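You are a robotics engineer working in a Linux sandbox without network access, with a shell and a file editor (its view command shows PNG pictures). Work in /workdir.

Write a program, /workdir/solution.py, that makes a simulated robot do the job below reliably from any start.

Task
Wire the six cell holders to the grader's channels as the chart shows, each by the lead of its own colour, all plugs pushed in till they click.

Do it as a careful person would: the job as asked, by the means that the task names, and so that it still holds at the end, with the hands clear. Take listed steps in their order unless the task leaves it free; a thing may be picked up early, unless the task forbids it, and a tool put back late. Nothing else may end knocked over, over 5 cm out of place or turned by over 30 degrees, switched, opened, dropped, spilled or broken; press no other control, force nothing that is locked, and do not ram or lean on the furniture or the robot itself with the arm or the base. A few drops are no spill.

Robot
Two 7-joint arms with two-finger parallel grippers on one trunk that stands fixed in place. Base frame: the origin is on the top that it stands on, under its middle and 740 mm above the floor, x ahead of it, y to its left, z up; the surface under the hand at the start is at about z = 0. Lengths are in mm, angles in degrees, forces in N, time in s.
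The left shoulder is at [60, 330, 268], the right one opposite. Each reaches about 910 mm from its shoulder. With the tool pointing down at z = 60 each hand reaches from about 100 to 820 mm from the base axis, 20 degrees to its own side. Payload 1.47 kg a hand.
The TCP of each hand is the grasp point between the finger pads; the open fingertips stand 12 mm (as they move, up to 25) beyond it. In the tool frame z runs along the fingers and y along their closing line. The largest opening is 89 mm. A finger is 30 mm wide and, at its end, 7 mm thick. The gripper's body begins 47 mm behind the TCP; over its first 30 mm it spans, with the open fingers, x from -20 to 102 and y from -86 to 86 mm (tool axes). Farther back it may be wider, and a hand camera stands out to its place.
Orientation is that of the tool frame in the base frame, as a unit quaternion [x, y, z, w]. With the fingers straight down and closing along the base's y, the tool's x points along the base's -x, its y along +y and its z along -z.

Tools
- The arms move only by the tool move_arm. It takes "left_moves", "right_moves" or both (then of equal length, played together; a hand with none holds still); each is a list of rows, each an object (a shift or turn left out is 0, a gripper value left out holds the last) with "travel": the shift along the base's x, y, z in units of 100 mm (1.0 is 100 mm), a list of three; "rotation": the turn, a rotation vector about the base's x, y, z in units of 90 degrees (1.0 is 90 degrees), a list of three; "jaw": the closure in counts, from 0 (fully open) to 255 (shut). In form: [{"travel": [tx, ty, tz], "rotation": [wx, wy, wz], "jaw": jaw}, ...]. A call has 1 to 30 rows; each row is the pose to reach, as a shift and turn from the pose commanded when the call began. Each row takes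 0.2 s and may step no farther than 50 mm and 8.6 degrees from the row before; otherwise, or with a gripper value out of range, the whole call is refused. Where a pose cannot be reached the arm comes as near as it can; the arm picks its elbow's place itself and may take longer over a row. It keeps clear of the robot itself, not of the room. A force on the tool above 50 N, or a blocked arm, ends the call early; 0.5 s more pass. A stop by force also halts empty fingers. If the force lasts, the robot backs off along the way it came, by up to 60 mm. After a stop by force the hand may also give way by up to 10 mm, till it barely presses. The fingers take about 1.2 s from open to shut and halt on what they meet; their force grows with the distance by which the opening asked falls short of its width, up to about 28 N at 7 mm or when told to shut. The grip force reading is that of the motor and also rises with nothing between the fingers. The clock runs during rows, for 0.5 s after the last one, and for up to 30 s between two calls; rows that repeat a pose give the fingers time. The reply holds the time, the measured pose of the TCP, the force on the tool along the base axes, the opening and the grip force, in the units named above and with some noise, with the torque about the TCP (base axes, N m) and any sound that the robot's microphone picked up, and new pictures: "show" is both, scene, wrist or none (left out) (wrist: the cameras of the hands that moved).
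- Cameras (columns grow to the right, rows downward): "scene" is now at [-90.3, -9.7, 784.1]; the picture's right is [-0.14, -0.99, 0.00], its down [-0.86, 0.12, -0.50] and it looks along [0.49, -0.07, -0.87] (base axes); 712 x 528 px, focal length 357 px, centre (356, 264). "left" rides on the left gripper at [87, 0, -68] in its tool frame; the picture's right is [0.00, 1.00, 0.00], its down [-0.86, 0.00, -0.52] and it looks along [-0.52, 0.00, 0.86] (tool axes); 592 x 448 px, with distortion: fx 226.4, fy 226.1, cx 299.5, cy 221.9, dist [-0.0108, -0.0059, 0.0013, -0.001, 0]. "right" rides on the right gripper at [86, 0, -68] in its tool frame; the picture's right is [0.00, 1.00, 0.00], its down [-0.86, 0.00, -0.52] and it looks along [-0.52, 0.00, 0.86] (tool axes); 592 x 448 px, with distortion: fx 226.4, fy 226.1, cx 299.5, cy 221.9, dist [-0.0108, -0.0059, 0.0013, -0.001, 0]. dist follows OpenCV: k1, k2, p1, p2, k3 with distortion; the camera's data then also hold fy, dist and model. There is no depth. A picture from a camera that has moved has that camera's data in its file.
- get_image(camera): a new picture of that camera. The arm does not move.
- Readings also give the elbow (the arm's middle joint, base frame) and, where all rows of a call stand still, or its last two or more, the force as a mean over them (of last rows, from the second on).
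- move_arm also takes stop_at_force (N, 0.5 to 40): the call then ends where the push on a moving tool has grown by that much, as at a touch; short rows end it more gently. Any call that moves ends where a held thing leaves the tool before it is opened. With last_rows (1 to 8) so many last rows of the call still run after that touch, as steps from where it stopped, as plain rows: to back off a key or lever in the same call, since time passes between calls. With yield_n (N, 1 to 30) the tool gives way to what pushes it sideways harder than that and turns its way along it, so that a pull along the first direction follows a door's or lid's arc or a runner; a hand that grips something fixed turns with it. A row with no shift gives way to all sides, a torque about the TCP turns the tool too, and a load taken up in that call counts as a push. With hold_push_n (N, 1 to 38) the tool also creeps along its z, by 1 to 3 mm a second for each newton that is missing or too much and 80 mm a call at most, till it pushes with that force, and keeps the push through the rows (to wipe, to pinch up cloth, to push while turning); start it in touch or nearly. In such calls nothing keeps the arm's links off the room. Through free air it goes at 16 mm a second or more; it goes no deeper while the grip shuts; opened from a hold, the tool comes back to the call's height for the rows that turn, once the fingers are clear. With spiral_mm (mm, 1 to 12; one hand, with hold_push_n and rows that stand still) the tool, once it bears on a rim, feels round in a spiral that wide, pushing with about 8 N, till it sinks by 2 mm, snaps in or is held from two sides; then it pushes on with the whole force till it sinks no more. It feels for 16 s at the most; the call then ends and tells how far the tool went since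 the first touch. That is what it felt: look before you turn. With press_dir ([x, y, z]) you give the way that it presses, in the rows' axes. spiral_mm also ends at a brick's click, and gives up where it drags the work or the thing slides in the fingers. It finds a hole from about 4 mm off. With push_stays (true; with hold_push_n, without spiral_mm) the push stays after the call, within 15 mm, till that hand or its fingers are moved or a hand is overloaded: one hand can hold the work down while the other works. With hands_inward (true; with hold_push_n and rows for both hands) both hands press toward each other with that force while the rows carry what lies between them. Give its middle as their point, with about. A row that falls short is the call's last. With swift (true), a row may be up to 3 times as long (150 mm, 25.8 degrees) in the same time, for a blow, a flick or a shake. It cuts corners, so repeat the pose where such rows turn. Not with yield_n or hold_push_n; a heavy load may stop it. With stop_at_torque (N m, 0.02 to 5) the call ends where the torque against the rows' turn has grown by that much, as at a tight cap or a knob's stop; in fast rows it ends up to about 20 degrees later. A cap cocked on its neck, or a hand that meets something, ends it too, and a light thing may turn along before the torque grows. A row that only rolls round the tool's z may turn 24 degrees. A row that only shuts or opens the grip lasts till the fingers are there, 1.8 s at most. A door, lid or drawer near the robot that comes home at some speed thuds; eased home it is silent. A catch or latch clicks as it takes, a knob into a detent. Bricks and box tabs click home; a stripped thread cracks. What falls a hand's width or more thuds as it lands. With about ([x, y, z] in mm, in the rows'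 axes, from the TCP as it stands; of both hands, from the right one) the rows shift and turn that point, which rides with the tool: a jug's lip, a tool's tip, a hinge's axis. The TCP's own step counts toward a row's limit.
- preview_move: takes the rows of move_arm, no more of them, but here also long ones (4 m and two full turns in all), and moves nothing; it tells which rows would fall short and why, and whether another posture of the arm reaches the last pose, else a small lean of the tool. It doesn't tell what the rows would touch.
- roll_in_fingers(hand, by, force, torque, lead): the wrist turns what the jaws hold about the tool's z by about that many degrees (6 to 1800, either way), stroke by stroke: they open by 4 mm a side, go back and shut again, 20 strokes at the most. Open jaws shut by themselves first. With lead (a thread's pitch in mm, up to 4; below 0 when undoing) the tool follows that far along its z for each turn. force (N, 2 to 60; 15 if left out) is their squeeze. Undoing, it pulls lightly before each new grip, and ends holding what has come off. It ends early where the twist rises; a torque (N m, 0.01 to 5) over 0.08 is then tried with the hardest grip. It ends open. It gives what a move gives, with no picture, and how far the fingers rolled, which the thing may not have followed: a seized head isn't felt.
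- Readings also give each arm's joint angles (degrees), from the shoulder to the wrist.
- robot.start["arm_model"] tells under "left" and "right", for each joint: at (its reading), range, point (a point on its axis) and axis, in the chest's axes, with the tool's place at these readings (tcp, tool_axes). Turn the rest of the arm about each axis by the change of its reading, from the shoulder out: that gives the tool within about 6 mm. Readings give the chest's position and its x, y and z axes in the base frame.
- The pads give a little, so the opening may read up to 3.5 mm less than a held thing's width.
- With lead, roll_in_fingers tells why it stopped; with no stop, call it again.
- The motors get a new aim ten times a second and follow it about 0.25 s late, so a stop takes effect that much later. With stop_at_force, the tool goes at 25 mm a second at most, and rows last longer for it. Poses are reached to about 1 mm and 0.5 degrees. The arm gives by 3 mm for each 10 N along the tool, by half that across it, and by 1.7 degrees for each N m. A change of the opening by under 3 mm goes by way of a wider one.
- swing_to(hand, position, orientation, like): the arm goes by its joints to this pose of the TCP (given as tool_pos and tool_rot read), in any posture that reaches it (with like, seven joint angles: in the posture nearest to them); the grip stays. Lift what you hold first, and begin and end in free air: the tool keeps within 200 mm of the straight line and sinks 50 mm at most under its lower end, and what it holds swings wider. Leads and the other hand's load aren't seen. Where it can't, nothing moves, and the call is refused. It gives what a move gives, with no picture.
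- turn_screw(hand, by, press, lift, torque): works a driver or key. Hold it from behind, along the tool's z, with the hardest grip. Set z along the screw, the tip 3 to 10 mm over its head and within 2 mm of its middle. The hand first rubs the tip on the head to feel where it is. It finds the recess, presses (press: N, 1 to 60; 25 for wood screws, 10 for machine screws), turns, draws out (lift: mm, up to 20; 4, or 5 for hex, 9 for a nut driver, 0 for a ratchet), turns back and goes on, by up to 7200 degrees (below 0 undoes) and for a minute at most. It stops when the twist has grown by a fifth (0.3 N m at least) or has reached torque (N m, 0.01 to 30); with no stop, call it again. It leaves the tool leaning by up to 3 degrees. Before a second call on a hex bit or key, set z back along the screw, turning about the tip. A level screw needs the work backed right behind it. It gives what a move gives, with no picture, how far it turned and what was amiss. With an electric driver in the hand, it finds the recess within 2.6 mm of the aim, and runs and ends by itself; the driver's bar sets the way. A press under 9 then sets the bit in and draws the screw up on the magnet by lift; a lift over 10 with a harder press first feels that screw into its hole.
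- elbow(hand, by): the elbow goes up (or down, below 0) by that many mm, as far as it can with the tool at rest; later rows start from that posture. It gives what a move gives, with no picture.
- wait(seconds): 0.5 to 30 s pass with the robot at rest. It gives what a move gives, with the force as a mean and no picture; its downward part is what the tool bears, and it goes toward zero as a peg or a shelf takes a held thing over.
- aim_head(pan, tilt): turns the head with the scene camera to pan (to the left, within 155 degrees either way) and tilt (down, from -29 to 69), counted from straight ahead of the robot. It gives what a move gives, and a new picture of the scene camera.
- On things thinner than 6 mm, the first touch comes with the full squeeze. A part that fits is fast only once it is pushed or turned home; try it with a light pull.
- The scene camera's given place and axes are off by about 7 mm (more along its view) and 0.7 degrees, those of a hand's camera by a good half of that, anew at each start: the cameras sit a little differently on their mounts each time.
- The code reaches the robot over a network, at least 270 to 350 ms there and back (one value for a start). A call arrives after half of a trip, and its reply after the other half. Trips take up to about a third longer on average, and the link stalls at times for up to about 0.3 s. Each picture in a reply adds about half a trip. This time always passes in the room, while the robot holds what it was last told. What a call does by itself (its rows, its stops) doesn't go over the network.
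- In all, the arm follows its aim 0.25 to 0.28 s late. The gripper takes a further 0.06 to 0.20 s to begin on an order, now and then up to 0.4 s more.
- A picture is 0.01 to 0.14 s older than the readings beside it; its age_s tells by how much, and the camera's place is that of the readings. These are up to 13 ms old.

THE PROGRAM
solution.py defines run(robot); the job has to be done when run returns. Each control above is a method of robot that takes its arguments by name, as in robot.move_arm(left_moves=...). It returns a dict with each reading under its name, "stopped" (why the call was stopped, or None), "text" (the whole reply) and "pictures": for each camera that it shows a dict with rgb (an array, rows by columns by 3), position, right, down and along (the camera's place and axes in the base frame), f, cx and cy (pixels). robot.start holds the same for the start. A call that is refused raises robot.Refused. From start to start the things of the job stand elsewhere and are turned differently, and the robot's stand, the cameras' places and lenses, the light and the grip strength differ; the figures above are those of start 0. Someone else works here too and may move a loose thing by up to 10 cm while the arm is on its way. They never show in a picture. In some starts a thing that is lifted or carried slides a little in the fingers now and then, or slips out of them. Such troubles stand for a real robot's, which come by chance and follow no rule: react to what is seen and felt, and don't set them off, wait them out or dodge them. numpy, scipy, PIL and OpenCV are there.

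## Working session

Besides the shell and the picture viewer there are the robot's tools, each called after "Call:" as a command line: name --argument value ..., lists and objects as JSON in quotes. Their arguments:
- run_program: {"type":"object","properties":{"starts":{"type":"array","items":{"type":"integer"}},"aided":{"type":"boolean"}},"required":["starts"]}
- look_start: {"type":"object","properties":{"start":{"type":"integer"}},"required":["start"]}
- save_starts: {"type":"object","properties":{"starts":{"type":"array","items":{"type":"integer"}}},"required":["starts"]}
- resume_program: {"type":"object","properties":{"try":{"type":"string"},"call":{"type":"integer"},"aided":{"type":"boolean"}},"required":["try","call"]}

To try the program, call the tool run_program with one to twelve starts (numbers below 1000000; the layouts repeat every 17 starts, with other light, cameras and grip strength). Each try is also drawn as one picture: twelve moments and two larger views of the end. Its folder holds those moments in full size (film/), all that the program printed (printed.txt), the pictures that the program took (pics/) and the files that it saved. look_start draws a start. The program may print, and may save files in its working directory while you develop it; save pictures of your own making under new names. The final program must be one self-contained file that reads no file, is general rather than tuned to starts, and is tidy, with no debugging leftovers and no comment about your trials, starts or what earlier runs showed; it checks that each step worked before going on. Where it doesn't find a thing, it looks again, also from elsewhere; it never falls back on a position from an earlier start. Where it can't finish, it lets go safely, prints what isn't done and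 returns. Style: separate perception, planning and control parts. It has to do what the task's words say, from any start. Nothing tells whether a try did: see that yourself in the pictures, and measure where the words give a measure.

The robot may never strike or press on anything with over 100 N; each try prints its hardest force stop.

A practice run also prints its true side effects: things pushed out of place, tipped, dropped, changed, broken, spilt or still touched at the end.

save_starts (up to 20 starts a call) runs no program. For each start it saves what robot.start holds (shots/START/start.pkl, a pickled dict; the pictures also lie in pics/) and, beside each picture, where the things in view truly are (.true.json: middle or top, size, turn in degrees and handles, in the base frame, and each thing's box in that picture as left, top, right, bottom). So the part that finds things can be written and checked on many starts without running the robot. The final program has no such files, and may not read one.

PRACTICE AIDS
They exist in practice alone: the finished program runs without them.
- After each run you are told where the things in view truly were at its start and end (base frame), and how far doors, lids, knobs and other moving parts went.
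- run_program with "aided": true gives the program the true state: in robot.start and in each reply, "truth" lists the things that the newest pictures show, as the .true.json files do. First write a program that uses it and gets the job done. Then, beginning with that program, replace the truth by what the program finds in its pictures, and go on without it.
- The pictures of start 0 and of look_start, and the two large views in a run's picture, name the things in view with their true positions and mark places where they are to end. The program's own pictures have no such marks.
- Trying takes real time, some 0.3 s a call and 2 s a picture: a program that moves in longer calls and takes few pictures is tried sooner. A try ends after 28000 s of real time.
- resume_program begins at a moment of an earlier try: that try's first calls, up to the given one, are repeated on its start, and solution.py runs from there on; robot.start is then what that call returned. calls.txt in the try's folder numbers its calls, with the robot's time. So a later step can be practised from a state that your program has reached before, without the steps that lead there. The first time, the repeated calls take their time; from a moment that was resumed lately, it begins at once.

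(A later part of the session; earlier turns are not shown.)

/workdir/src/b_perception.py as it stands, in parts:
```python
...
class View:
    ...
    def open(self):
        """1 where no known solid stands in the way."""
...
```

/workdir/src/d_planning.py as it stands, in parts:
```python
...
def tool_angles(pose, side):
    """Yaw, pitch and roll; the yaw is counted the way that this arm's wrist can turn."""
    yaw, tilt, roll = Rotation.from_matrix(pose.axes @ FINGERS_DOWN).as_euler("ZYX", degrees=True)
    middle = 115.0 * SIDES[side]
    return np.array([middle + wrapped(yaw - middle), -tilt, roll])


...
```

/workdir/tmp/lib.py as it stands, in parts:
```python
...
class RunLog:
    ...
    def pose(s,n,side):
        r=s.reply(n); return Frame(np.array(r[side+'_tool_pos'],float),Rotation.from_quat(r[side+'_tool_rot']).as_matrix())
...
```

View /workdir/runs/011_start0/film.png

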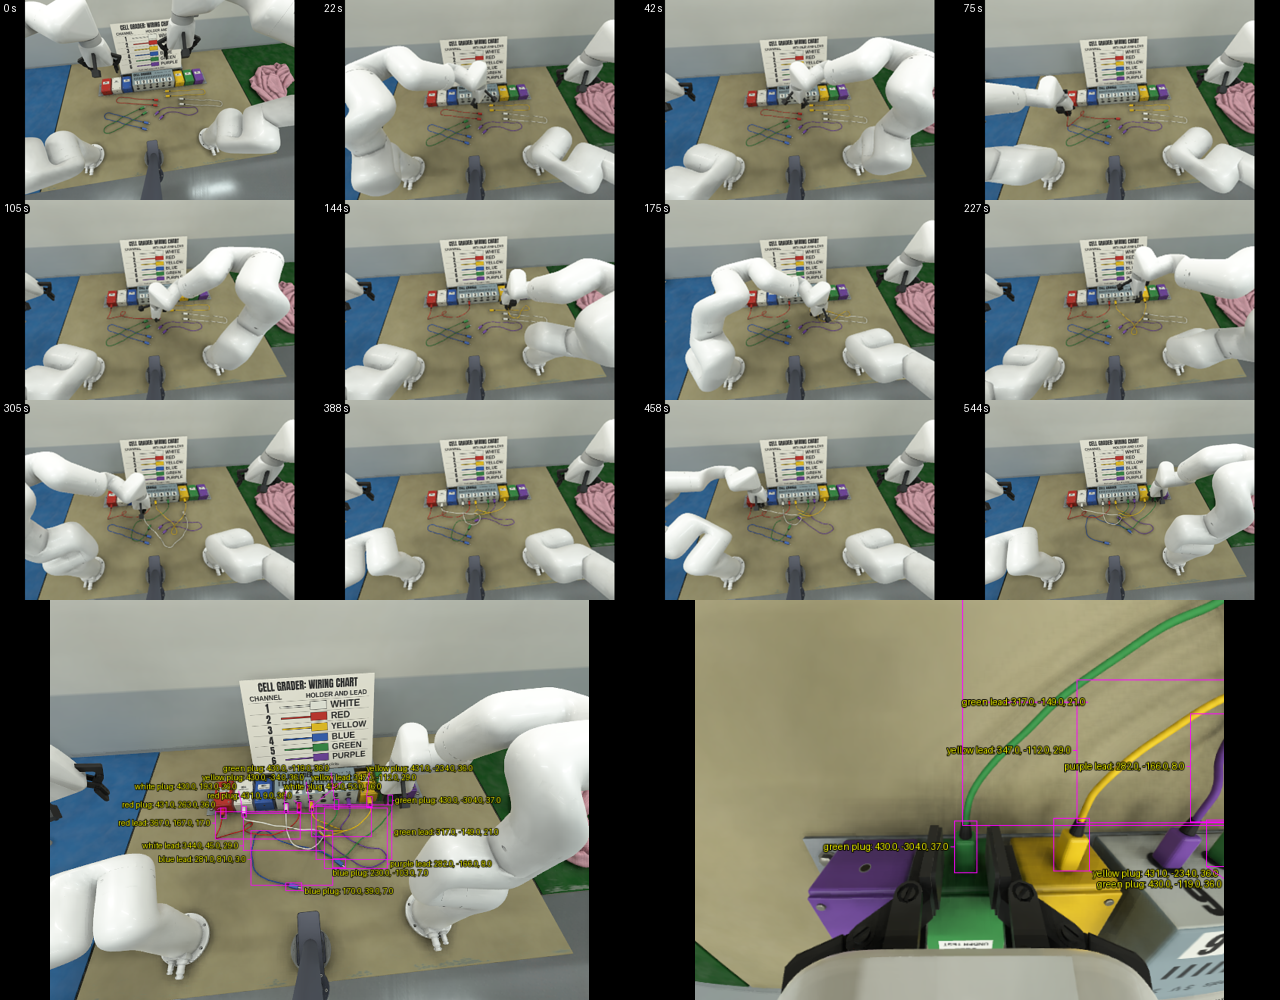

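```bash
cd /workdir && cat > tmp/calls.py <<'EOF'
# calls.py RUN from to
exec(open('/workdir/tmp/lib.py').read())
L=RunLog(sys.argv[1]); a,b=int(sys.argv[2]),int(sys.argv[3])
for n in range(a,min(b,len(L.calls))+1):
    name,kw,r=L.calls[n-1]
    side='left' if 'left_moves' in kw else 'right' if 'right_moves' in kw else None
    if side is None: print(n,name,kw); continue
    rows=kw[side+'_moves']; p=L.pose(n,side)
    print(n,side[0],'t%.0f'%r['clock'],len(rows),'rows last',np.array(rows[-1].get('travel',[0,0,0]))*100,np.array(rows[-1].get('rotation',[0,0,0]))*90,rows[-1].get('jaw'),{k:v for k,v in kw.items() if 'moves' not in k and k not in('press_dir',) and v!='none'},'->',p.origin,tool_angles(p,side),'w',r[side+'_width'],'F',r[side+'_force'],r.get('heard') or '',(r['stopped'] or '')[:int(os.environ.get('W',60))], np.array(r[side+'_joint angles']).round().astype(int) if os.environ.get('J') else '')
    if os.environ.get('T'): print('    ',r['text'][:int(os.environ['T'])])
EOF
J=1 W=200 python tmp/calls.py runs/011_start0 186 210; T=600 python tmp/calls.py runs/011_start0 192 195
```

```text
186 r t490 1 rows last [0 0 0] [0 0 0] 255 {} -> [262.8  20.8  26.8] [-27.  -0.   0.] w 13.1 F [0.3, 0.7, 0.5]   [ 20  14  38 142 -19  28 -79]
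187 r t494 18 rows last [  91.4 -325.    57.2] [ 0.  0. 27.] None {'show': 'wrist'} -> [ 353.3 -304.6   84.3] [-0.2  0.2  0. ] w 12.9 F [0.5, 0.5, -0.4]   [   4  -19    2  163    1   36 -176]
188 r t496 4 rows last [ 56.9   0.4 -20.9] [-0.   0.2  0.2] None {} -> [ 410.6 -303.    63.3] [-0.2 -0.2 -0. ] w 12.9 F [0.5, 1.5, 0.0]   [   3   -4    1  153    0   31 -176]
189 r t497 1 rows last [-0.4 -1.2 -4.9] [ 0.  -0.2  0.2] None {} -> [ 410.7 -304.2   57.8] [ 0.3 -0.2  0. ] w 12.9 F [0.4, 0.2, -0.7]   [   3   -3    1  153    0   30 -176]
190 r t498 1 rows last [-0.5 -0.   0.6] [ 0.  -0.2 -0.3] None {} -> [ 410.5 -304.1   58.9] [-0.2  0.3  0. ] w 12.9 F [-0.7, 0.0, -0.1]   [   3   -3    1  153    0   30 -176]
191 r t508 15 rows last [0 0 0] [0 0 0] None {'hold_push_n': 20, 'spiral_mm': 4} -> [ 426.1 -304.1   57.3] [-0.3 -1.9  0.3] w 12.9 F [-2.3, -1.1, 0.5] snap stopped in row 15 (right hand): it sank and bears again, or is held from two sides; the commanded pose is now the measured one [  -8    1   12  148    1   33 -176]
192 r t509 1 rows last [0 0 0] [0 0 0] 181 {} -> [ 426.2 -304.    57.3] [-0.3 -1.9  0.3] w 26.2 F [-0.1, 0.2, -1.6]   [  -8    1   12  148    1   33 -176]
193 r t510 3 rows last [ 0.   0.  72.7] [-0. -0.  0.] None {} -> [ 426.1 -304.    57.2] [-0.3 -1.9  0.3] w 26.2 F [0.3, -0.2, 0.2]   [  -8    1   12  148    1   33 -176]
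194 r t512 10 rows last [-107.6  246.9  194.7] [-0.3  5.1  0.4] 0 {'show': 'wrist'} -> [ 426.1 -304.    57.2] [-0.3 -1.9  0.3] w 88.8 F [-0.1, -0.9, 0.5]   [  -8    1   12  148    1   33 -176]
195 r t514 3 rows last [ 0.   0.  72.8] [-0. -0.  0.] None {} -> [ 426.1 -304.    57.2] [-0.3 -1.9  0.3] w 88.8 F [-0.2, -0.4, 0.6]   [  -8    1   12  148    1   33 -176]
196 r t515 4 rows last [ 1.2 -0.2 71.6] [-0.3 -1.9  0.4] 0 {'show': 'wrist'} -> [ 426.1 -304.    57.2] [-0.3 -1.9  0.3] w 88.8 F [-0.2, -0.4, -0.6]   [  -8    1   12  148    1   33 -176]
197 r t517 9 rows last [-136.1 -166.   262.8] [ -0.8  -1.8 -24.7] None {} -> [ 426.1 -304.    57.2] [-0.3 -1.9  0.3] w 88.8 F [-0.3, 0.9, -0.2]   [  -8    1   12  148    1   33 -176]
198 l t519 7 rows last [  26.6 -270.6  -67.1] [ -1.4   7.  -24.7] 0 {'show': 'wrist'} -> [319.6 201.3 253.7] [ 0.1 -7.   0.4] w 88.5 F [-0.1, 0.2, 0.0]   [ -73   71  128  136  -43  102 -105]
199 l t523 6 rows last [-29.6 268.7  66.3] [ 1.2 -7.  24.9] None {} -> [289.  467.7 317.6] [25.   0.2 -0.3] w 88.5 F [-0.1, -0.5, -0.7]   [-107   90  144  130  -48  128 -117]
200 r t524 3 rows last [ 0.   0.  72.9] [ 0. -0. -0.] None {} -> [ 426.2 -304.    57.1] [-0.3 -1.9  0.5] w 88.8 F [-0.1, -0.9, -0.2]   [  -8    1   12  148    1   33 -176]
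201 r t526 21 rows last [-252.6  349.3   19.6] [  -2.2   -0.9 -110.6] 175 {'show': 'wrist'} -> [ 426.2 -304.    57.1] [-0.3 -1.9  0.5] w 28.0 F [-0.2, -0.3, 0.4]   [  -8    1   12  148    1   33 -176]
202 r t528 3 rows last [ 0.   0.  72.9] [ 0. -0. -0.] None {} -> [ 426.2 -304.    57.1] [-0.3 -1.9  0.5] w 28.0 F [-0.9, -0.6, 0.4]   [  -8    1   12  148    1   33 -176]
203 r t530 10 rows last [-107.7  267.3  194.8] [-0.4  5.1  0.4] 0 {'show': 'wrist'} -> [ 426.2 -304.    57.1] [-0.3 -1.9  0.5] w 88.9 F [0.7, -0.5, 0.3]   [  -8    1   12  148    1   33 -176]
204 r t532 9 rows last [-136.2 -166.   262.9] [ -0.9  -1.8 -24.7] None {} -> [ 426.2 -304.    57.1] [-0.3 -1.9  0.5] w 88.9 F [0.2, 0.6, 0.2]   [  -8    1   12  148    1   33 -176]
205 l t535 7 rows last [  29.6 -267.8  -65.7] [ -1.2   7.1 -24.9] 0 {'show': 'wrist'} -> [319.6 202.8 251.4] [ 0.  -7.2  0.3] w 88.5 F [0.1, -0.4, 0.1]   [ -73   71  127  136  -43  102 -105]
206 l t540 6 rows last [-29.6 267.2  68.6] [ 1.2 -7.2 25. ] None {} -> [290.7 468.3 323. ] [24.7 -0.  -0.2] w 88.5 F [0.3, 0.4, -0.1]   [-106   89  144  129  -48  128 -116]
207 r t541 3 rows last [ 0.   0.  72.9] [ 0. -0. -0.] None {} -> [ 426.2 -304.1   57.1] [-0.3 -1.9  0.5] w 88.9 F [0.3, -0.4, 0.2]   [  -8    1   12  148    1   33 -176]
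208 r t542 12 rows last [-100.4  108.9   72.9] [ -0.8  -0.7 -70.9] 175 {} -> [ 426.2 -304.1   57. ] [-0.3 -1.9  0.5] w 27.4 F [0.1, 0.1, 0.1]   [  -8    1   12  148    1   33 -176]
209 r t544 10 rows last [-136.2 -165.9  263. ] [ -0.9  -1.8 -24.7] None {} -> [ 426.2 -304.1   57. ] [-0.3 -1.9  0.5] w 27.4 F [-0.2, 0.8, -0.4]   [  -8    1   12  148    1   33 -176]
192 r t509 1 rows last [0 0 0] [0 0 0] 181 {} -> [ 426.2 -304.    57.3] [-0.3 -1.9  0.3] w 26.2 F [-0.1, 0.2, -1.6]   
     clock: 509.4
left_tool_pos: [291.9, 470.6, 319.0]
left_tool_rot: [-0.214, 0.977, -0.001, 0.001]
left_force: [-0.2, -0.1, -0.5]
left_mean force: [-0.1, 0.11, -0.04]
left_ft_torque: [0.0, -0.02, 0.02]
left_width: 88.5
left_finger_force: 0.0
left_joint angles: [-106.0, 89.3, 143.8, 129.1, -48.8, 128.0, -117.1]
left_elbow: [9.6, 617.2, 315.7]
right_tool_pos: [426.2, -304.0, 57.3]
right_tool_rot: [0.003, 1.0, 0.003, -0.017]
right_force: [-0.1, 0.2, -1.6]
right_mean force: [-0.19, -0.08, -0.12]
right_ft_torque: [-0.01, 0.03, 0.0]
right_width: 26.2
right_finger_force: 0.0
right_joint angles: [-8.3, 0
193 r t510 3 rows last [ 0.   0.  72.7] [-0. -0.  0.] None {} -> [ 426.1 -304.    57.2] [-0.3 -1.9  0.3] w 26.2 F [0.3, -0.2, 0.2]   
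     clock: 510.5
left_tool_pos: [291.9, 470.6, 319.0]
left_tool_rot: [-0.214, 0.977, -0.001, 0.001]
left_force: [-0.3, 0.4, -0.5]
left_ft_torque: [0.01, 0.01, 0.0]
left_width: 88.5
left_finger_force: 0.1
left_joint angles: [-106.0, 89.3, 143.8, 129.1, -48.8, 128.0, -117.1]
left_elbow: [9.6, 617.2, 315.7]
right_tool_pos: [426.1, -304.0, 57.2]
right_tool_rot: [0.003, 1.0, 0.003, -0.017]
right_force: [0.3, -0.2, 0.2]
right_ft_torque: [0.01, -0.03, 0.0]
right_width: 26.2
right_finger_force: 0.1
right_joint angles: [-8.3, 0.8, 12.1, 148.2, 0.7, 32.9, -176.5]
right_elbow: [116.3, -326.2, 560.2]
right ha
194 r t512 10 rows last [-107.6  246.9  194.7] [-0.3  5.1  0.4] 0 {'show': 'wrist'} -> [ 426.1 -304.    57.2] [-0.3 -1.9  0.3] w 88.8 F [-0.1, -0.9, 0.5]   
     clock: 512.0
left_tool_pos: [291.9, 470.6, 319.0]
left_tool_rot: [-0.214, 0.977, -0.001, 0.001]
left_force: [-0.2, 0.1, 0.5]
left_ft_torque: [-0.03, -0.01, -0.01]
left_width: 88.5
left_finger_force: 0.1
left_joint angles: [-106.0, 89.3, 143.8, 129.1, -48.8, 128.0, -117.1]
left_elbow: [9.6, 617.2, 315.7]
right_tool_pos: [426.1, -304.0, 57.2]
right_tool_rot: [0.003, 1.0, 0.003, -0.017]
right_force: [-0.1, -0.9, 0.5]
right_ft_torque: [0.0, -0.02, 0.02]
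right_width: 88.8
right_finger_force: 0.0
right_joint angles: [-8.3, 0.8, 12.1, 148.2, 0.7, 32.9, -176.5]
right_elbow: [116.3, -326.2, 560.2]
righ
195 r t514 3 rows last [ 0.   0.  72.8] [-0. -0.  0.] None {} -> [ 426.1 -304.    57.2] [-0.3 -1.9  0.3] w 88.8 F [-0.2, -0.4, 0.6]   
     clock: 513.6
left_tool_pos: [291.9, 470.6, 319.0]
left_tool_rot: [-0.214, 0.977, -0.001, 0.001]
left_force: [0.7, 0.6, 0.0]
left_ft_torque: [0.0, 0.02, 0.0]
left_width: 88.5
left_finger_force: 0.2
left_joint angles: [-106.0, 89.3, 143.8, 129.1, -48.8, 128.0, -117.1]
left_elbow: [9.6, 617.2, 315.7]
right_tool_pos: [426.1, -304.0, 57.2]
right_tool_rot: [0.003, 1.0, 0.003, -0.017]
right_force: [-0.2, -0.4, 0.6]
right_ft_torque: [0.03, -0.01, 0.0]
right_width: 88.8
right_finger_force: 0.0
right_joint angles: [-8.3, 0.8, 12.1, 148.2, 0.7, 32.9, -176.5]
right_elbow: [116.3, -326.2, 560.2]
right hand
```

```bash
cd /workdir && for s in 1 2 3; do echo == $s; grep -v -E "edges|plugs \[" runs/011_start$s/printed.txt | cut -c1-150; done
```

```text
== 1
[3] scene (array([ 455., -104.,   36.]), 0.0, ['red', 'white', 'blue', 'yellow', 'green', 'purple']) ['white', 'red', 'yellow', 'blue', 'green', 'purp
[16] calibrated [ 444.8 -104.8   36.4] -0.04 {'left': array([-4.5, -0. ,  2.3, -0.2,  0.2, -0. ]), 'right': array([-1.3,  3.5, -2.9,  0.4,  0. ,  0.1]
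[18] task yellow [ 401.1 -225.5    6.9] 75.0 right True -16 socket 9 True cost 57.71
[19] close look [ 402.1 -225.1    6.9] 75.0 0.97 0.61 False False
[22] gripped 14.3 -16 [-0.   0.7  1.2] [ 5.8  0.3 22.3]
[23] held 13.8 (np.float64(0.0), np.float64(-3.0)) [ 5.8  0.  22.3]
[27] pushed [ 1.5 -1.   3.7] ['snap'] : it sank and bears again, or is held fr 13.8
[32] inspect 9 -1.0 True
[32] task red [370.6 -96.7   6.9] -90.0 left True 0 socket 0 True cost 78.68
[34] close look [372.3 -97.3   6.9] -90.0 0.96 0.81 False False
[38] gripped 13.3 0 [ 0.   0.1 -0.9] [ 6.7  0.  18.4]
[39] held 13.3 (np.float64(-0.25), np.float64(1.0)) [ 6.7  0.  18.4]
[43] pushed [ 1.2 -0.3  0.7] ['snap']  it sank and bears again, or is held fro 13.3
[47] task red [331.3 -94.3   6.9] -90.0 right False 0 socket 4 True cost 153.5
[49] close look [331.6 -92.9   6.9] -90.0 0.98 0.54 False False
[53] gripped 13.5 0 [ 0.4 -1.5  1.6] [-4.7 -0.5 20.9]
[54] held 13.5 (np.float64(0.25), np.float64(2.0)) [-4.7 -0.  20.9]
[57] pushed [-0.9  0.3  0.8] ['snap'] : it sank and bears again, or is held fr 13.5
[61] inspect 9 -1.0 True
[61] task yellow [ 362.8 -216.5    6.9] 75.0 right True 0 socket 5 True cost 120.58
[62] close look [ 363.  -216.     6.9] 78.0 0.96 0.62 False False
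[65] gripped 12.5 0 [-0.9  1.6 -0.5] [ 4.7  1.2 19.1]
[66] held 13.3 (np.float64(0.75), np.float64(0.0)) [ 4.7  0.  19.1]
[69] pushed [-0.1 -0.2  1.3] ['snap'] : it sank and bears again, or is held fr 13.0
[73] task white [ 323.3 -194.3    6.9] 78.0 left False 0 socket 3 True cost 144.46
[75] close look [ 324.1 -195.3    6.9] 78.0 0.97 0.66 False False
[79] gripped 12.9 0 [-1.  -1.1  0.7] [-8.1 -0.4 20.5]
[80] held 13.1 (np.float64(-2.0), np.float64(1.0)) [-8.1 -0.  20.5]
[84] pushed [ 0.4 -0.5 -0.1] ['snap']  it sank and bears again, or is held fro 13.1
[87] task green [300.2   3.1   6.9] -57.0 right False 0 socket 7 True cost 144.6
[89] close look [299.7   5.1   6.9] -57.0 0.99 0.57 True False
[94] gripped 13.1 0 [ 0.7 -0.1 -0.1] [-6.9 -0.2 22.7]
[95] held 13.1 (np.float64(0.0), np.float64(0.0)) [-6.9 -0.  22.7]
[98] pushed [ 0.7 -0.2  1.2] ['snap'] : it sank and bears again, or is held fr 13.1
[102] inspect 3 0.0 True
[102] inspect 4 0.5 True
[102] inspect 5 0.5 True
[103] inspect 9 -1.5 True
[103] task green [375.3   6.8   6.9] -51.0 right False 0 socket 10 True cost 14.11
[104] close look [376.7   6.8   6.9] -51.0 0.98 0.52 True False
[107] gripped 13.0 0 [-2.3 -0.5 -0. ] [-7.4  1.7 22.5]
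[108] held 13.0 (np.float64(-0.75), np.float64(1.0)) [-7.4  0.  22.5]
[111] pushed [ 6.7 -0.  -2.3] ['snap'] : it sank and bears again, or is held fr 12.9
[115] inspect 3 0.5 True
[115] inspect 4 1.5 True
[115] inspect 5 0.0 True
[116] inspect 9 -1.0 True
[116] inspect 10 0.0 True
[116] task white [ 284.8 -184.1    6.9] 78.0 left False 0 socket 1 True cost 172.7
[118] close look [ 285.3 -184.3    6.9] 78.0 0.97 0.65 True False
[121] gripped 13.3 0 [ 0.1 -0.1 -0.1] [-7.   0.3 22.4]
[122] held 13.3 (np.float64(-2.75), np.float64(1.0)) [-7.   0.  22.4]
[126] pushed [ 1.3 -0.5 -1.6] ['snap']  it sank and bears again, or is held fro 13.0
[129] task purple [256.1 -46.    6.9] 117.0 right True 0 socket 11 True cost 193.22
[131] close look [256.6 -46.6   6.9] 117.0 0.98 0.75 True False
[135] gripped 12.8 0 [ 0.4 -0.8 -0.6] [ 7.3  0.8 22. ]
[136] STOPPED stopped in row 7 (right hand): the force on the tool changed by as much as was asked; the commanded pose now lies on the row's line, as 
[136] SETBACK the lead is caught
[136] put down [ 264.8 -114.7    6.9]
[137] HEARD pop
[143] inspect 3 None True
[143] inspect 4 1.0 True
[143] inspect 5 0.5 True
[143] task white [390.  -13.9   6.9] -21.0 left False 0 socket 3 True cost -5.21
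[145] close look [392.4 -13.7   6.9] -15.0 0.84 0.65 True False
[149] gripped 17.2 0 [ 0.5 -1.  -0.5] [-5.5  0.6 22.7]
[149] SETBACK the fingers did not close on the plug alone
[152] task white [388.8  -8.9   6.9] -15.0 left False 0 socket 3 True cost -3.97
[153] close look [389.   -8.1   6.9] -15.0 0.99 0.65 True False
[158] gripped 13.4 0 [-0.3  0.1  0.2] [-6.7  0.1 22.5]
[159] held 13.4 (np.float64(-2.25), np.float64(1.0)) [-6.7  0.  22.5]
[163] pushed [ 0.7 -0.4 -0.7] ['snap']  it sank and bears again, or is held fro 12.6
[166] task purple [ 254.4 -105.7    6.9] 51.0 right True 0 socket 11 True cost 194.87
[168] close look [ 253.2 -105.5    6.9] 51.0 0.97 0.76 False False
[173] gripped 12.7 0 [-1.7 -1.7  0.7] [ 9.   0.3 20.5]
[174] held 13.1 (np.float64(1.25), np.float64(5.0)) [ 9.   0.  20.5]
[177] pushed [ 0.3 -0.2  0.5] ['snap'] : it sank and bears again, or is held fr 12.8
[182] inspect 9 -0.5 True
[182] inspect 10 0.0 True
[182] inspect 11 -0.5 True
[182] task blue [215.3 -95.8   6.9] -114.0 right False 0 socket 2 True cost 229.43
[183] close look [215.  -95.6   6.9] -114.0 0.99 0.64 True False
[188] gripped 12.5 0 [-0.2  1.3 -0. ] [-7.7  0.7 22.2]
[189] held 13.3 (np.float64(-1.25), np.float64(0.0)) [-7.7  0.  22.2]
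[192] pushed [0.4 0.1 0.3] ['snap'] : it sank and bears again, or is held fr 13.3
[196] inspect 9 -0.5 True
[196] inspect 10 0.0 True
[196] inspect 11 -1.0 True
[196] task blue [180.6 -76.5   6.9] -111.0 right False 0 socket 6 True cost 204.2
[197] close look [180.3 -75.7   6.9] -111.0 0.99 0.61 False False
[200] gripped 13.0 0 [0.2 0.3 0.6] [-6.7  1.1 20.1]
[201] held 12.9 (np.float64(-0.5), np.float64(0.0)) [-6.7  0.  20.1]
[204] pushed [-0.1 -0.1  0.3] ['snap'] : it sank and bears again, or is held fr 12.9
[208] inspect 3 1.0 True
[208] inspect 4 2.0 True
[208] inspect 5 1.0 True
[208] task purple [ 220.9 -228.8    6.9] 84.0 right True 7 socket 8 True cost 172.48
[209] close look [ 220.8 -228.6    6.9] 84.0 0.97 0.26 True True
[213] gripped 13.4 7 [-0.6 -0.3 -0.5] [ 6.4  0.3 23.9]
[214] held 13.4 (np.float64(-0.5), np.float64(33.0)) [ 6.4  0.  23.9]
[214] SETBACK the plug sits badly in the fingers
[214] put down [ 324.7 -204.7    6.9]
[216] STOPPED stopped in row 4 (right hand): the force on the tool changed by as much as was asked; the commanded pose now lies on the row's line, as 
[221] inspect 3 1.0 True
[221] inspect 4 2.5 True
[221] inspect 5 1.0 True
[221] task purple [ 324.1 -199.2    6.9] 18.0 right False 0 socket 8 True cost 60.6
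[222] close look [ 325.5 -198.5    6.9] 18.0 0.92 0.2 True True
[225] gripped 12.7 0 [ 0.1 -1.1  1. ] [-6.5  1.2 23.3]
[226] held 13.1 (np.float64(-0.5), np.float64(1.0)) [-6.5  0.  23.3]
[230] pushed [ 0.9 -0.2  0.5] ['snap'] : it sank and bears again, or is held fr 12.8
[233] inspect 0 -0.5 True
[233] inspect 1 4.0 True
[233] inspect 2 -0.5 True
[235] inspect 3 1.0 True
[235] inspect 4 2.5 True
[235] inspect 5 1.0 True
[236] inspect 8 0.0 True
[236] inspect 6 0.0 True
[236] inspect 7 1.0 True
[237] inspect 9 -0.5 True
[237] inspect 10 0.0 True
[237] inspect 11 -0.5 True
Not finished: no plug that can be taken is to be seen
[245] END [0, 2, 3, 4, 5, 6, 7, 8, 9, 10, 11] setbacks 3
real 1799 cpu 45 calls 245 clock 676.5
== 2
[3] scene (array([447., -48.,  36.]), 0.0, ['red', 'white', 'blue', 'yellow', 'green', 'purple']) ['white', 'red', 'yellow', 'blue', 'green', 'purple'
[16] calibrated [444.4 -54.1  36.5] -0.15 {'left': array([-3.2, -2.7, -0.1,  0.1, -0.2,  0.2]), 'right': array([ 3.8,  0.2, -2.3,  0. , -0.4, -0.4])} 
[18] task red [410.4  21.    7. ] -105.0 left True 19 socket 0 True cost 50.17
[20] close look [410.4  21.2   7. ] -105.0 0.96 0.7 False False
[25] gripped 14.4 19 [ 0.7 -0.4  1. ] [ 6.4  1.3 22.4]
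[26] held 14.0 (np.float64(-2.25), np.float64(-1.0)) [ 6.4  0.  22.4]
[30] pushed [ 0.7 -0.3  1. ] ['snap']  it sank and bears again, or is held fro 13.4
[34] task red [372.2  32.6   7. ] -105.0 right False 0 socket 4 True cost 12.43
[36] close look [372.6  33.5   7. ] -105.0 0.98 0.55 False False
[40] gripped 13.2 0 [-0.3 -0.2  0.9] [-6.2  0.2 20.2]
[41] held 13.2 (np.float64(-1.0), np.float64(1.0)) [-6.2  0.  20.2]
[45] pushed [-0.4 -0.3 -0.1] ['snap'] : it sank and bears again, or is held fr 13.2
[48] task yellow [ 399.2 -145.3    7. ] 111.0 right True -16 socket 9 True cost 59.08
[49] close look [ 399.3 -144.2    7. ] 114.0 0.98 0.71 True False
[51] STOPPED stopped in row 4 (right hand): the force on the tool changed by as much as was asked; the commanded pose now lies on the row's line, as f
[52] gripped 14.7 -16 [-1.8 -0.   1.4] [ 5.7 -1.4 23.5]
[53] held 14.0 (np.float64(0.75), np.float64(-1.0)) [ 5.7 -0.  23.5]
[57] pushed [ 5.  -0.7  2.9] ['snap'] : it sank and bears again, or is held fr 13.1
[61] task yellow [ 361.8 -161.1    7. ] 114.0 left False 0 socket 5 True cost 82.83
[63] close look [ 363.4 -161.4    7. ] 111.0 0.96 0.52 True False
[67] gripped 13.0 0 [-0.8 -1.8 -0.1] [-7.9 -1.6 22.1]
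[68] held 13.0 (np.float64(-1.25), np.float64(0.0)) [-7.9 -0.  22.1]
[72] pushed [ 1.1 -1.1  0.9] ['snap']  it sank and bears again, or is held fro 13.0
[75] task white [332.4 -59.6   7. ] 126.0 left False 0 socket 3 True cost 112.08
[76] close look [332.4 -58.5   7. ] 126.0 0.82 0.48 True True
[80] gripped 13.3 0 [-0.8 -0.2  0.9] [-6.9  0.2 23.7]
[81] held 13.3 (np.float64(-1.5), np.float64(-13.0)) [-6.9  0.  23.7]
[81] SETBACK the plug sits badly in the fingers
[81] put down [354.7  36.1   7. ]
[86] task blue [248.1  -5.    7. ] -123.0 right False 0 socket 2 True cost 196.46
[88] close look [246.7  -4.2   7. ] -123.0 0.97 0.52 False False
[93] gripped 12.9 0 [ 0.6  0.7 -0.5] [-7.   0.  18.6]
[94] held 12.9 (np.float64(-1.25), np.float64(0.0)) [-7.   0.  18.6]
[98] pushed [-0.4 -0.1  0.5] ['snap'] : it sank and bears again, or is held fr 12.6
[101] task white [354.2  38.9   7. ] 15.0 left False 0 socket 3 True cost 185.51
[103] close look [354.9  39.6   7. ] 15.0 0.95 0.48 False False
[107] gripped 12.6 0 [-0.1 -2.2 -0.7] [-7.1  2.4 18.8]
[108] held 12.6 (np.float64(-0.25), np.float64(0.0)) [-7.1  0.  18.8]
[112] pushed [ 0.2 -0.6  0.6] ['snap']  it sank and bears again, or is held fro 13.2
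[115] task white [295.1 -79.8   7. ] 105.0 left False 0 socket 1 True cost 150.28
[116] close look [295.8 -81.    7. ] 102.0 0.75 0.52 False False
[120] gripped 13.4 0 [ 0.1 -1.4 -0.8] [-8.  -0.2 18.7]
[121] HEARD pop
[121] held 13.4 (np.float64(-2.5), np.float64(8.0)) [-8.  -0.  18.7]
[125] pushed [ 0.9 -1.2 -3.9] ['snap']  it sank and bears again, or is held fro 12.7
[129] inspect 3 1.5 True
[129] inspect 4 1.0 True
[129] inspect 5 None True
[129] task blue [210.5  37.5   7. ] -159.0 right False 0 socket 6 True cost 174.17
[131] close look [208.8  37.6   7. ] -156.0 0.99 0.59 False False
[135] STOPPED stopped in row 4 (right hand): the force on the tool changed by as much as was asked; the commanded pose now lies on the row's line, as 
[135] SETBACK something is under the fingers [-1.3  1.1  3.7]
[138] task yellow [399.5 224.8   7. ] -141.0 left True 16 socket 5 True cost -0.18
[140] close look [398.2 222.8   7. ] 51.0 1.0 0.54 True False
[143] STOPPED stopped in row 4 (left hand): the force on the tool changed by as much as was asked; the commanded pose now lies on the row's line, as f
[144] gripped 14.3 -25 [ 0.4 -0.1  3.4] [ 6.2 -1.4 26.1]
[144] put down [364.5 -33.9   7. ]
[146] STOPPED stopped in row 4 (left hand): the force on the tool changed by as much as was asked; the commanded pose now lies on the row's line, as f
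[150] task yellow [364.5 -57.4   7. ] 45.0 left False 0 socket 5 True cost 125.37
[151] close look [365.2 -56.1   7. ] 45.0 0.95 0.4 False False
[156] gripped 13.4 0 [ 0.9 -0.2 -0.8] [-6.1  0.8 18.6]
[157] held 12.8 (np.float64(-1.25), np.float64(3.0)) [-6.1  0.  18.6]
[161] pushed [ 2.1 -0.7 -0.5] ['snap']  it sank and bears again, or is held fro 13.3
[164] task purple [ 249.4 -148.8    7. ] 117.0 right True 0 socket 11 True cost 199.25
[166] close look [ 248.4 -148.4    7. ] 114.0 0.96 0.68 False False
[171] gripped 12.8 0 [-0.3  0.3  0.8] [ 6.1  0.  20.2]
[172] held 13.2 (np.float64(3.5), np.float64(-3.0)) [ 6.1  0.  20.2]
[175] pushed [ 4.2 -1.1  5. ] ['snap'] : it sank and bears again, or is held fr 12.9
[179] task purple [ 215.1 -167.7    7. ] 117.0 left False 0 socket 8 True cost 172.56
[181] close look [ 215.6 -169.2    7. ] 117.0 0.97 0.59 False False
[185] gripped 13.0 0 [1.6 0.3 0. ] [-7.2  1.2 19.4]
[186] held 13.1 (np.float64(-1.5), np.float64(0.0)) [-7.2  0.  19.4]
[190] pushed [ 1.2 -1.1  0.3] ['snap']  it sank and bears again, or is held fro 13.1
[193] task green [279.7  84.1   7. ] -84.0 right False 0 socket 10 True cost 195.15
[195] close look [279.7  84.7   7. ] -84.0 0.96 0.56 True False
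[200] gripped 13.1 0 [ 0.  -0.6 -0. ] [-5.5  1.2 22.5]
[201] held 13.1 (np.float64(2.0), np.float64(-5.0)) [-5.5  0.  22.5]
[204] pushed [-0.5 -0.7  4.7] ['snap'] : it sank and bears again, or is held fr 12.6
[209] inspect 0 0.5 True
[209] inspect 1 1.0 True
[209] inspect 2 1.0 True
[210] inspect 3 1.0 True
[210] inspect 4 1.0 True
[210] inspect 5 2.0 True
[210] task blue [241.4   7.5   7. ] -123.0 right False 0 socket 6 True cost 169.31
[212] close look [241.3   7.7   7. ] -123.0 0.99 0.52 False False
[216] gripped 13.0 0 [-0.2  1.6  0.9] [-7.5  1.1 20.1]
[217] held 13.0 (np.float64(-1.5), np.float64(0.0)) [-7.5  0.  20.1]
[220] pushed [ 0.5 -0.3  0.1] ['snap'] : it sank and bears again, or is held fr 13.0
[225] inspect 0 0.0 True
[225] inspect 1 1.0 True
[225] inspect 2 0.0 True
[225] task green [304.9  74.8   7. ] 93.0 left False 0 socket 7 True cost 79.91
[226] close look [306.2  74.3   7. ] 93.0 0.97 0.55 False False
[230] gripped 12.7 0 [ 0.4  1.7 -0.7] [-5.   0.5 18.8]
[231] held 13.4 (np.float64(-1.25), np.float64(0.0)) [-5.   0.  18.8]
[234] pushed [ 0.9 -1.  -0.2] ['snap']  it sank and bears again, or is held fro 13.4
[237] inspect 0 0.5 True
[237] inspect 1 1.0 True
[237] inspect 2 1.0 True
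[238] inspect 3 1.0 True
[238] inspect 4 0.5 True
[238] inspect 5 2.5 True
[240] inspect 8 1.5 True
[240] inspect 6 1.0 True
[240] inspect 7 0.5 True
[241] inspect 9 3.0 True
[241] inspect 10 1.0 True
[241] inspect 11 -0.5 True
[242] END [0, 1, 2, 3, 4, 5, 6, 7, 8, 9, 10, 11] setbacks 2
real 1662 cpu 43 calls 242 clock 656.2
== 3
[3] scene None None
[4] scene None None
[5] scene (array([443., -56.,  36.]), 0.0, ['red', 'white', 'blue', 'yellow', 'green', 'purple']) ['white', 'red', 'yellow', 'blue', 'green', 'purple'
[18] calibrated [444.5 -55.7  35.3] -0.01 {'left': array([ 2.4,  1.7,  1.2,  0.2, -0.1,  0.3]), 'right': array([-1.7, -2.7,  6.2,  0.1,  0.1,  0. ])} 
[20] task red [403.  -46.6   5.8] -120.0 left True 16 socket 0 True cost 55.67
[22] close look [404.6 -45.9   5.8] -120.0 0.96 0.54 False False
[25] gripped 15.0 19 [ 0.1 -0.5  0.6] [ 6.1  1.2 22.5]
[25] SETBACK the fingers did not close on the plug alone
[28] task yellow [ 399.4 -139.8    5.8] 93.0 right True -16 socket 9 True cost 59.26
[30] close look [ 402.  -138.9    5.8] 96.0 0.97 0.66 False False
[35] gripped 14.7 -16 [-1.3 -0.7  0.9] [ 6.8  0.6 22.5]
[36] held 13.3 (np.float64(-3.25), np.float64(-1.0)) [ 6.8  0.  22.5]
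[36] SETBACK the plug sits badly in the fingers
[36] put down [ 374.5 -235.7    5.8]
[38] STOPPED stopped in row 4 (right hand): the force on the tool changed by as much as was asked; the commanded pose now lies on the row's line, as f
[42] task yellow [ 379.4 -225.7    5.8] 24.0 right False 0 socket 9 True cost 65.07
[43] close look [ 381.7 -224.5    5.8] 15.0 0.89 0.36 True False
[46] STOPPED stopped in row 4 (right hand): the force on the tool changed by as much as was asked; the commanded pose now lies on the row's line, as f
[47] gripped 13.1 0 [0.6 0.  1. ] [-6.3  0.3 23.2]
[48] held 13.1 (np.float64(-0.25), np.float64(8.0)) [-6.3  0.  23.2]
[52] pushed [ 3.2  0.3 -2.5] ['snap'] : it sank and bears again, or is held fr 13.0
[55] task red [368.7 -26.1   5.8] -120.0 left True 0 socket 0 True cost 80.35
[57] close look [370.3 -25.4   5.8] -120.0 0.98 0.64 False False
[60] gripped 13.0 0 [-0.8 -0.2  0.3] [ 6.1 -0.6 19.6]
[61] held 13.3 (np.float64(1.75), np.float64(-2.0)) [ 6.1 -0.  19.6]
[65] pushed [1.9 0.1 2.4] ['snap']  it sank and bears again, or is held fro 12.8
[69] task red [403.2 -45.5   5.8] -108.0 right False 19 socket 4 True cost -7.29
[71] close look [405.5 -45.5   5.8] -111.0 0.79 0.57 False False
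[76] gripped 14.4 19 [-0.8  0.3  1. ] [-6.6 -0.1 22.8]
[77] held 13.2 (np.float64(-3.5), np.float64(0.0)) [-6.6 -0.  22.8]
[77] SETBACK the plug sits badly in the fingers
[77] put down [364.5   4.3   5.8]
[82] task red [344.8 -12.1   5.8] -75.0 right False -7 socket 4 True cost 55.14
[83] close look [347.4 -11.    5.8] -75.0 0.97 0.56 False False
[88] gripped 12.7 -7 [ 0.2  1.1 -0.2] [-7.5 -1.5 21.2]
[89] held 13.4 (np.float64(-1.25), np.float64(0.0)) [-7.5 -0.  21.2]
[93] pushed [ 0.9  1.  -0.6] ['snap'] : it sank and bears again, or is held fr 12.7
[96] task yellow [ 360.7 -142.9    5.8] 93.0 left False 0 socket 5 True cost 44.63
[98] close look [ 361.7 -142.4    5.8] 96.0 0.97 0.47 False False
[103] gripped 12.7 0 [0.3 0.2 0.5] [-6.5  0.4 20.1]
[104] held 13.2 (np.float64(-0.25), np.float64(-1.0)) [-6.5  0.  20.1]
[107] pushed [0.4 0.2 0.4] ['snap']  it sank and bears again, or is held fro 12.9
[110] task white [319.7 -82.1   5.8] 90.0 left False 0 socket 3 True cost 129.58
[111] close look [321.4 -81.4   5.8] 93.0 0.97 0.54 False False
[116] gripped 12.7 0 [0.9 0.4 0.4] [-6.2  0.9 20.1]
[117] held 13.1 (np.float64(2.25), np.float64(-8.0)) [-6.2  0.  20.1]
[121] pushed [-1.6 -0.3  6. ] []  it sank and bears again, or is held fro 13.1
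[123] held 12.6 (np.float64(-3.0), np.float64(0.0)) [-6.2  0.  17.8]
[127] pushed [ 1.4  0.3 -0.8] ['snap']  it sank and bears again, or is held fro 12.6
[130] task green [308.7  17.4   5.8] -78.0 right False 0 socket 7 True cost 152.83
[132] close look [310.2  17.8   5.8] -78.0 0.99 0.58 False False
[136] gripped 13.3 0 [ 0.1 -0.8 -0.1] [-6.8  0.6 19.4]
[137] held 13.3 (np.float64(-2.25), np.float64(0.0)) [-6.8  0.  19.4]
[141] pushed [ 3.2  0.7 -0.6] ['snap'] : it sank and bears again, or is held fr 12.8
[144] task purple [ 242.6 -141.1    5.8] 81.0 right True 0 socket 11 True cost 206.46
[145] close look [ 244.1 -140.9    5.8] 81.0 0.97 0.6 True False
[148] STOPPED stopped in row 4 (right hand): the force on the tool changed by as much as was asked; the commanded pose now lies on the row's line, as 
[149] gripped 13.3 0 [-0.3 -0.5  0.8] [ 7.2  0.4 23.3]
[150] held 13.3 (np.float64(-1.0), np.float64(0.0)) [ 7.2  0.  23.3]
[154] pushed [ 0.7  0.7 -0.3] ['snap'] : it sank and bears again, or is held fr 13.3
[158] task purple [ 203.5 -134.3    5.8] 81.0 left False 0 socket 8 True cost 184.89
[160] close look [ 204.1 -133.7    5.8] 81.0 0.95 0.68 False False
[164] gripped 12.7 0 [-0.8 -0.7  0.8] [-7.1 -1.  20.2]
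[165] held 13.1 (np.float64(-0.5), np.float64(0.0)) [-7.1 -0.  20.2]
[168] pushed [ 0.2 -0.2  0.1] ['snap']  it sank and bears again, or is held fro 13.0
[171] task white [298.3 -57.5   5.8] 57.0 left False 0 socket 1 True cost 176.37
[172] close look [300.1 -57.4   5.8] 57.0 0.96 0.62 False False
[176] gripped 13.1 0 [-0.3  0.9  0.9] [-5.9  0.6 20.2]
[177] held 12.7 (np.float64(-1.5), np.float64(1.0)) [-5.9  0.  20.2]
[181] pushed [ 1.2 -0.4 -0.8] ['snap']  it sank and bears again, or is held fro 12.7
[184] task green [266.9   3.9   5.8] -51.0 right False 0 socket 10 True cost 164.02
[186] close look [269.2   4.3   5.8] -78.0 0.55 0.62 True False
[190] STOPPED stopped in row 3 (right hand): the force on the tool changed by as much as was asked; the commanded pose now lies on the row's line, as 
[190] SETBACK something is under the fingers [-0.4 -0.4 12.3]
[193] task blue [230.6  27.1   5.8] 0.0 left False 0 socket 6 True cost 213.95
[195] close look [233.8  24.5   5.8] -3.0 1.0 0.58 True False
[198] STOPPED stopped in row 4 (left hand): the force on the tool changed by as much as was asked; the commanded pose now lies on the row's line, as f
[199] gripped 12.8 0 [-0.9  0.9  0.6] [-7.4 -0.5 23. ]
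[200] held 12.8 (np.float64(0.75), np.float64(-10.0)) [-7.4 -0.  23. ]
[204] pushed [ 2.5  0.5 -1. ] ['snap']  it sank and bears again, or is held fro 12.8
[207] task blue [177.5 -58.3   5.8] -39.0 right False 0 socket 2 True cost 207.08
[209] close look [178.7 -59.    5.8] -42.0 0.97 0.66 False False
[212] gripped 13.1 0 [-0.9 -0.6  0.8] [-6.7  1.3 20.1]
[213] held 12.6 (np.float64(-2.75), np.float64(2.0)) [-6.7  0.  20.1]
[217] pushed [0.3 0.7 0.2] ['snap'] : it sank and bears again, or is held fr 12.6
[220] task green [267.4  -1.5   5.8] -48.0 right False 0 socket 10 True cost 117.19
[221] close look [268.2  -0.4   5.8] -48.0 0.96 0.62 True False
[225] gripped 12.9 0 [-0.3 -0.1 -0.8] [-6.6 -0.2 22.5]
[226] held 13.1 (np.float64(-0.5), np.float64(0.0)) [-6.6 -0.  22.5]
[230] pushed [ 1.4  0.5 -0.8] ['snap'] : it sank and bears again, or is held fr 12.7
[233] inspect 0 0.0 True
[233] inspect 1 0.5 True
[233] inspect 2 0.0 True
[234] inspect 3 1.0 True
[234] inspect 4 2.0 True
[234] inspect 5 2.0 True
[236] inspect 8 0.0 True
[236] inspect 6 0.5 True
[236] inspect 7 0.5 True
[237] inspect 9 0.5 True
[237] inspect 10 -0.5 True
[237] inspect 11 -0.5 True
[238] END [0, 1, 2, 3, 4, 5, 6, 7, 8, 9, 10, 11] setbacks 4
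real 1477 cpu 45 calls 238 clock 621.2
```

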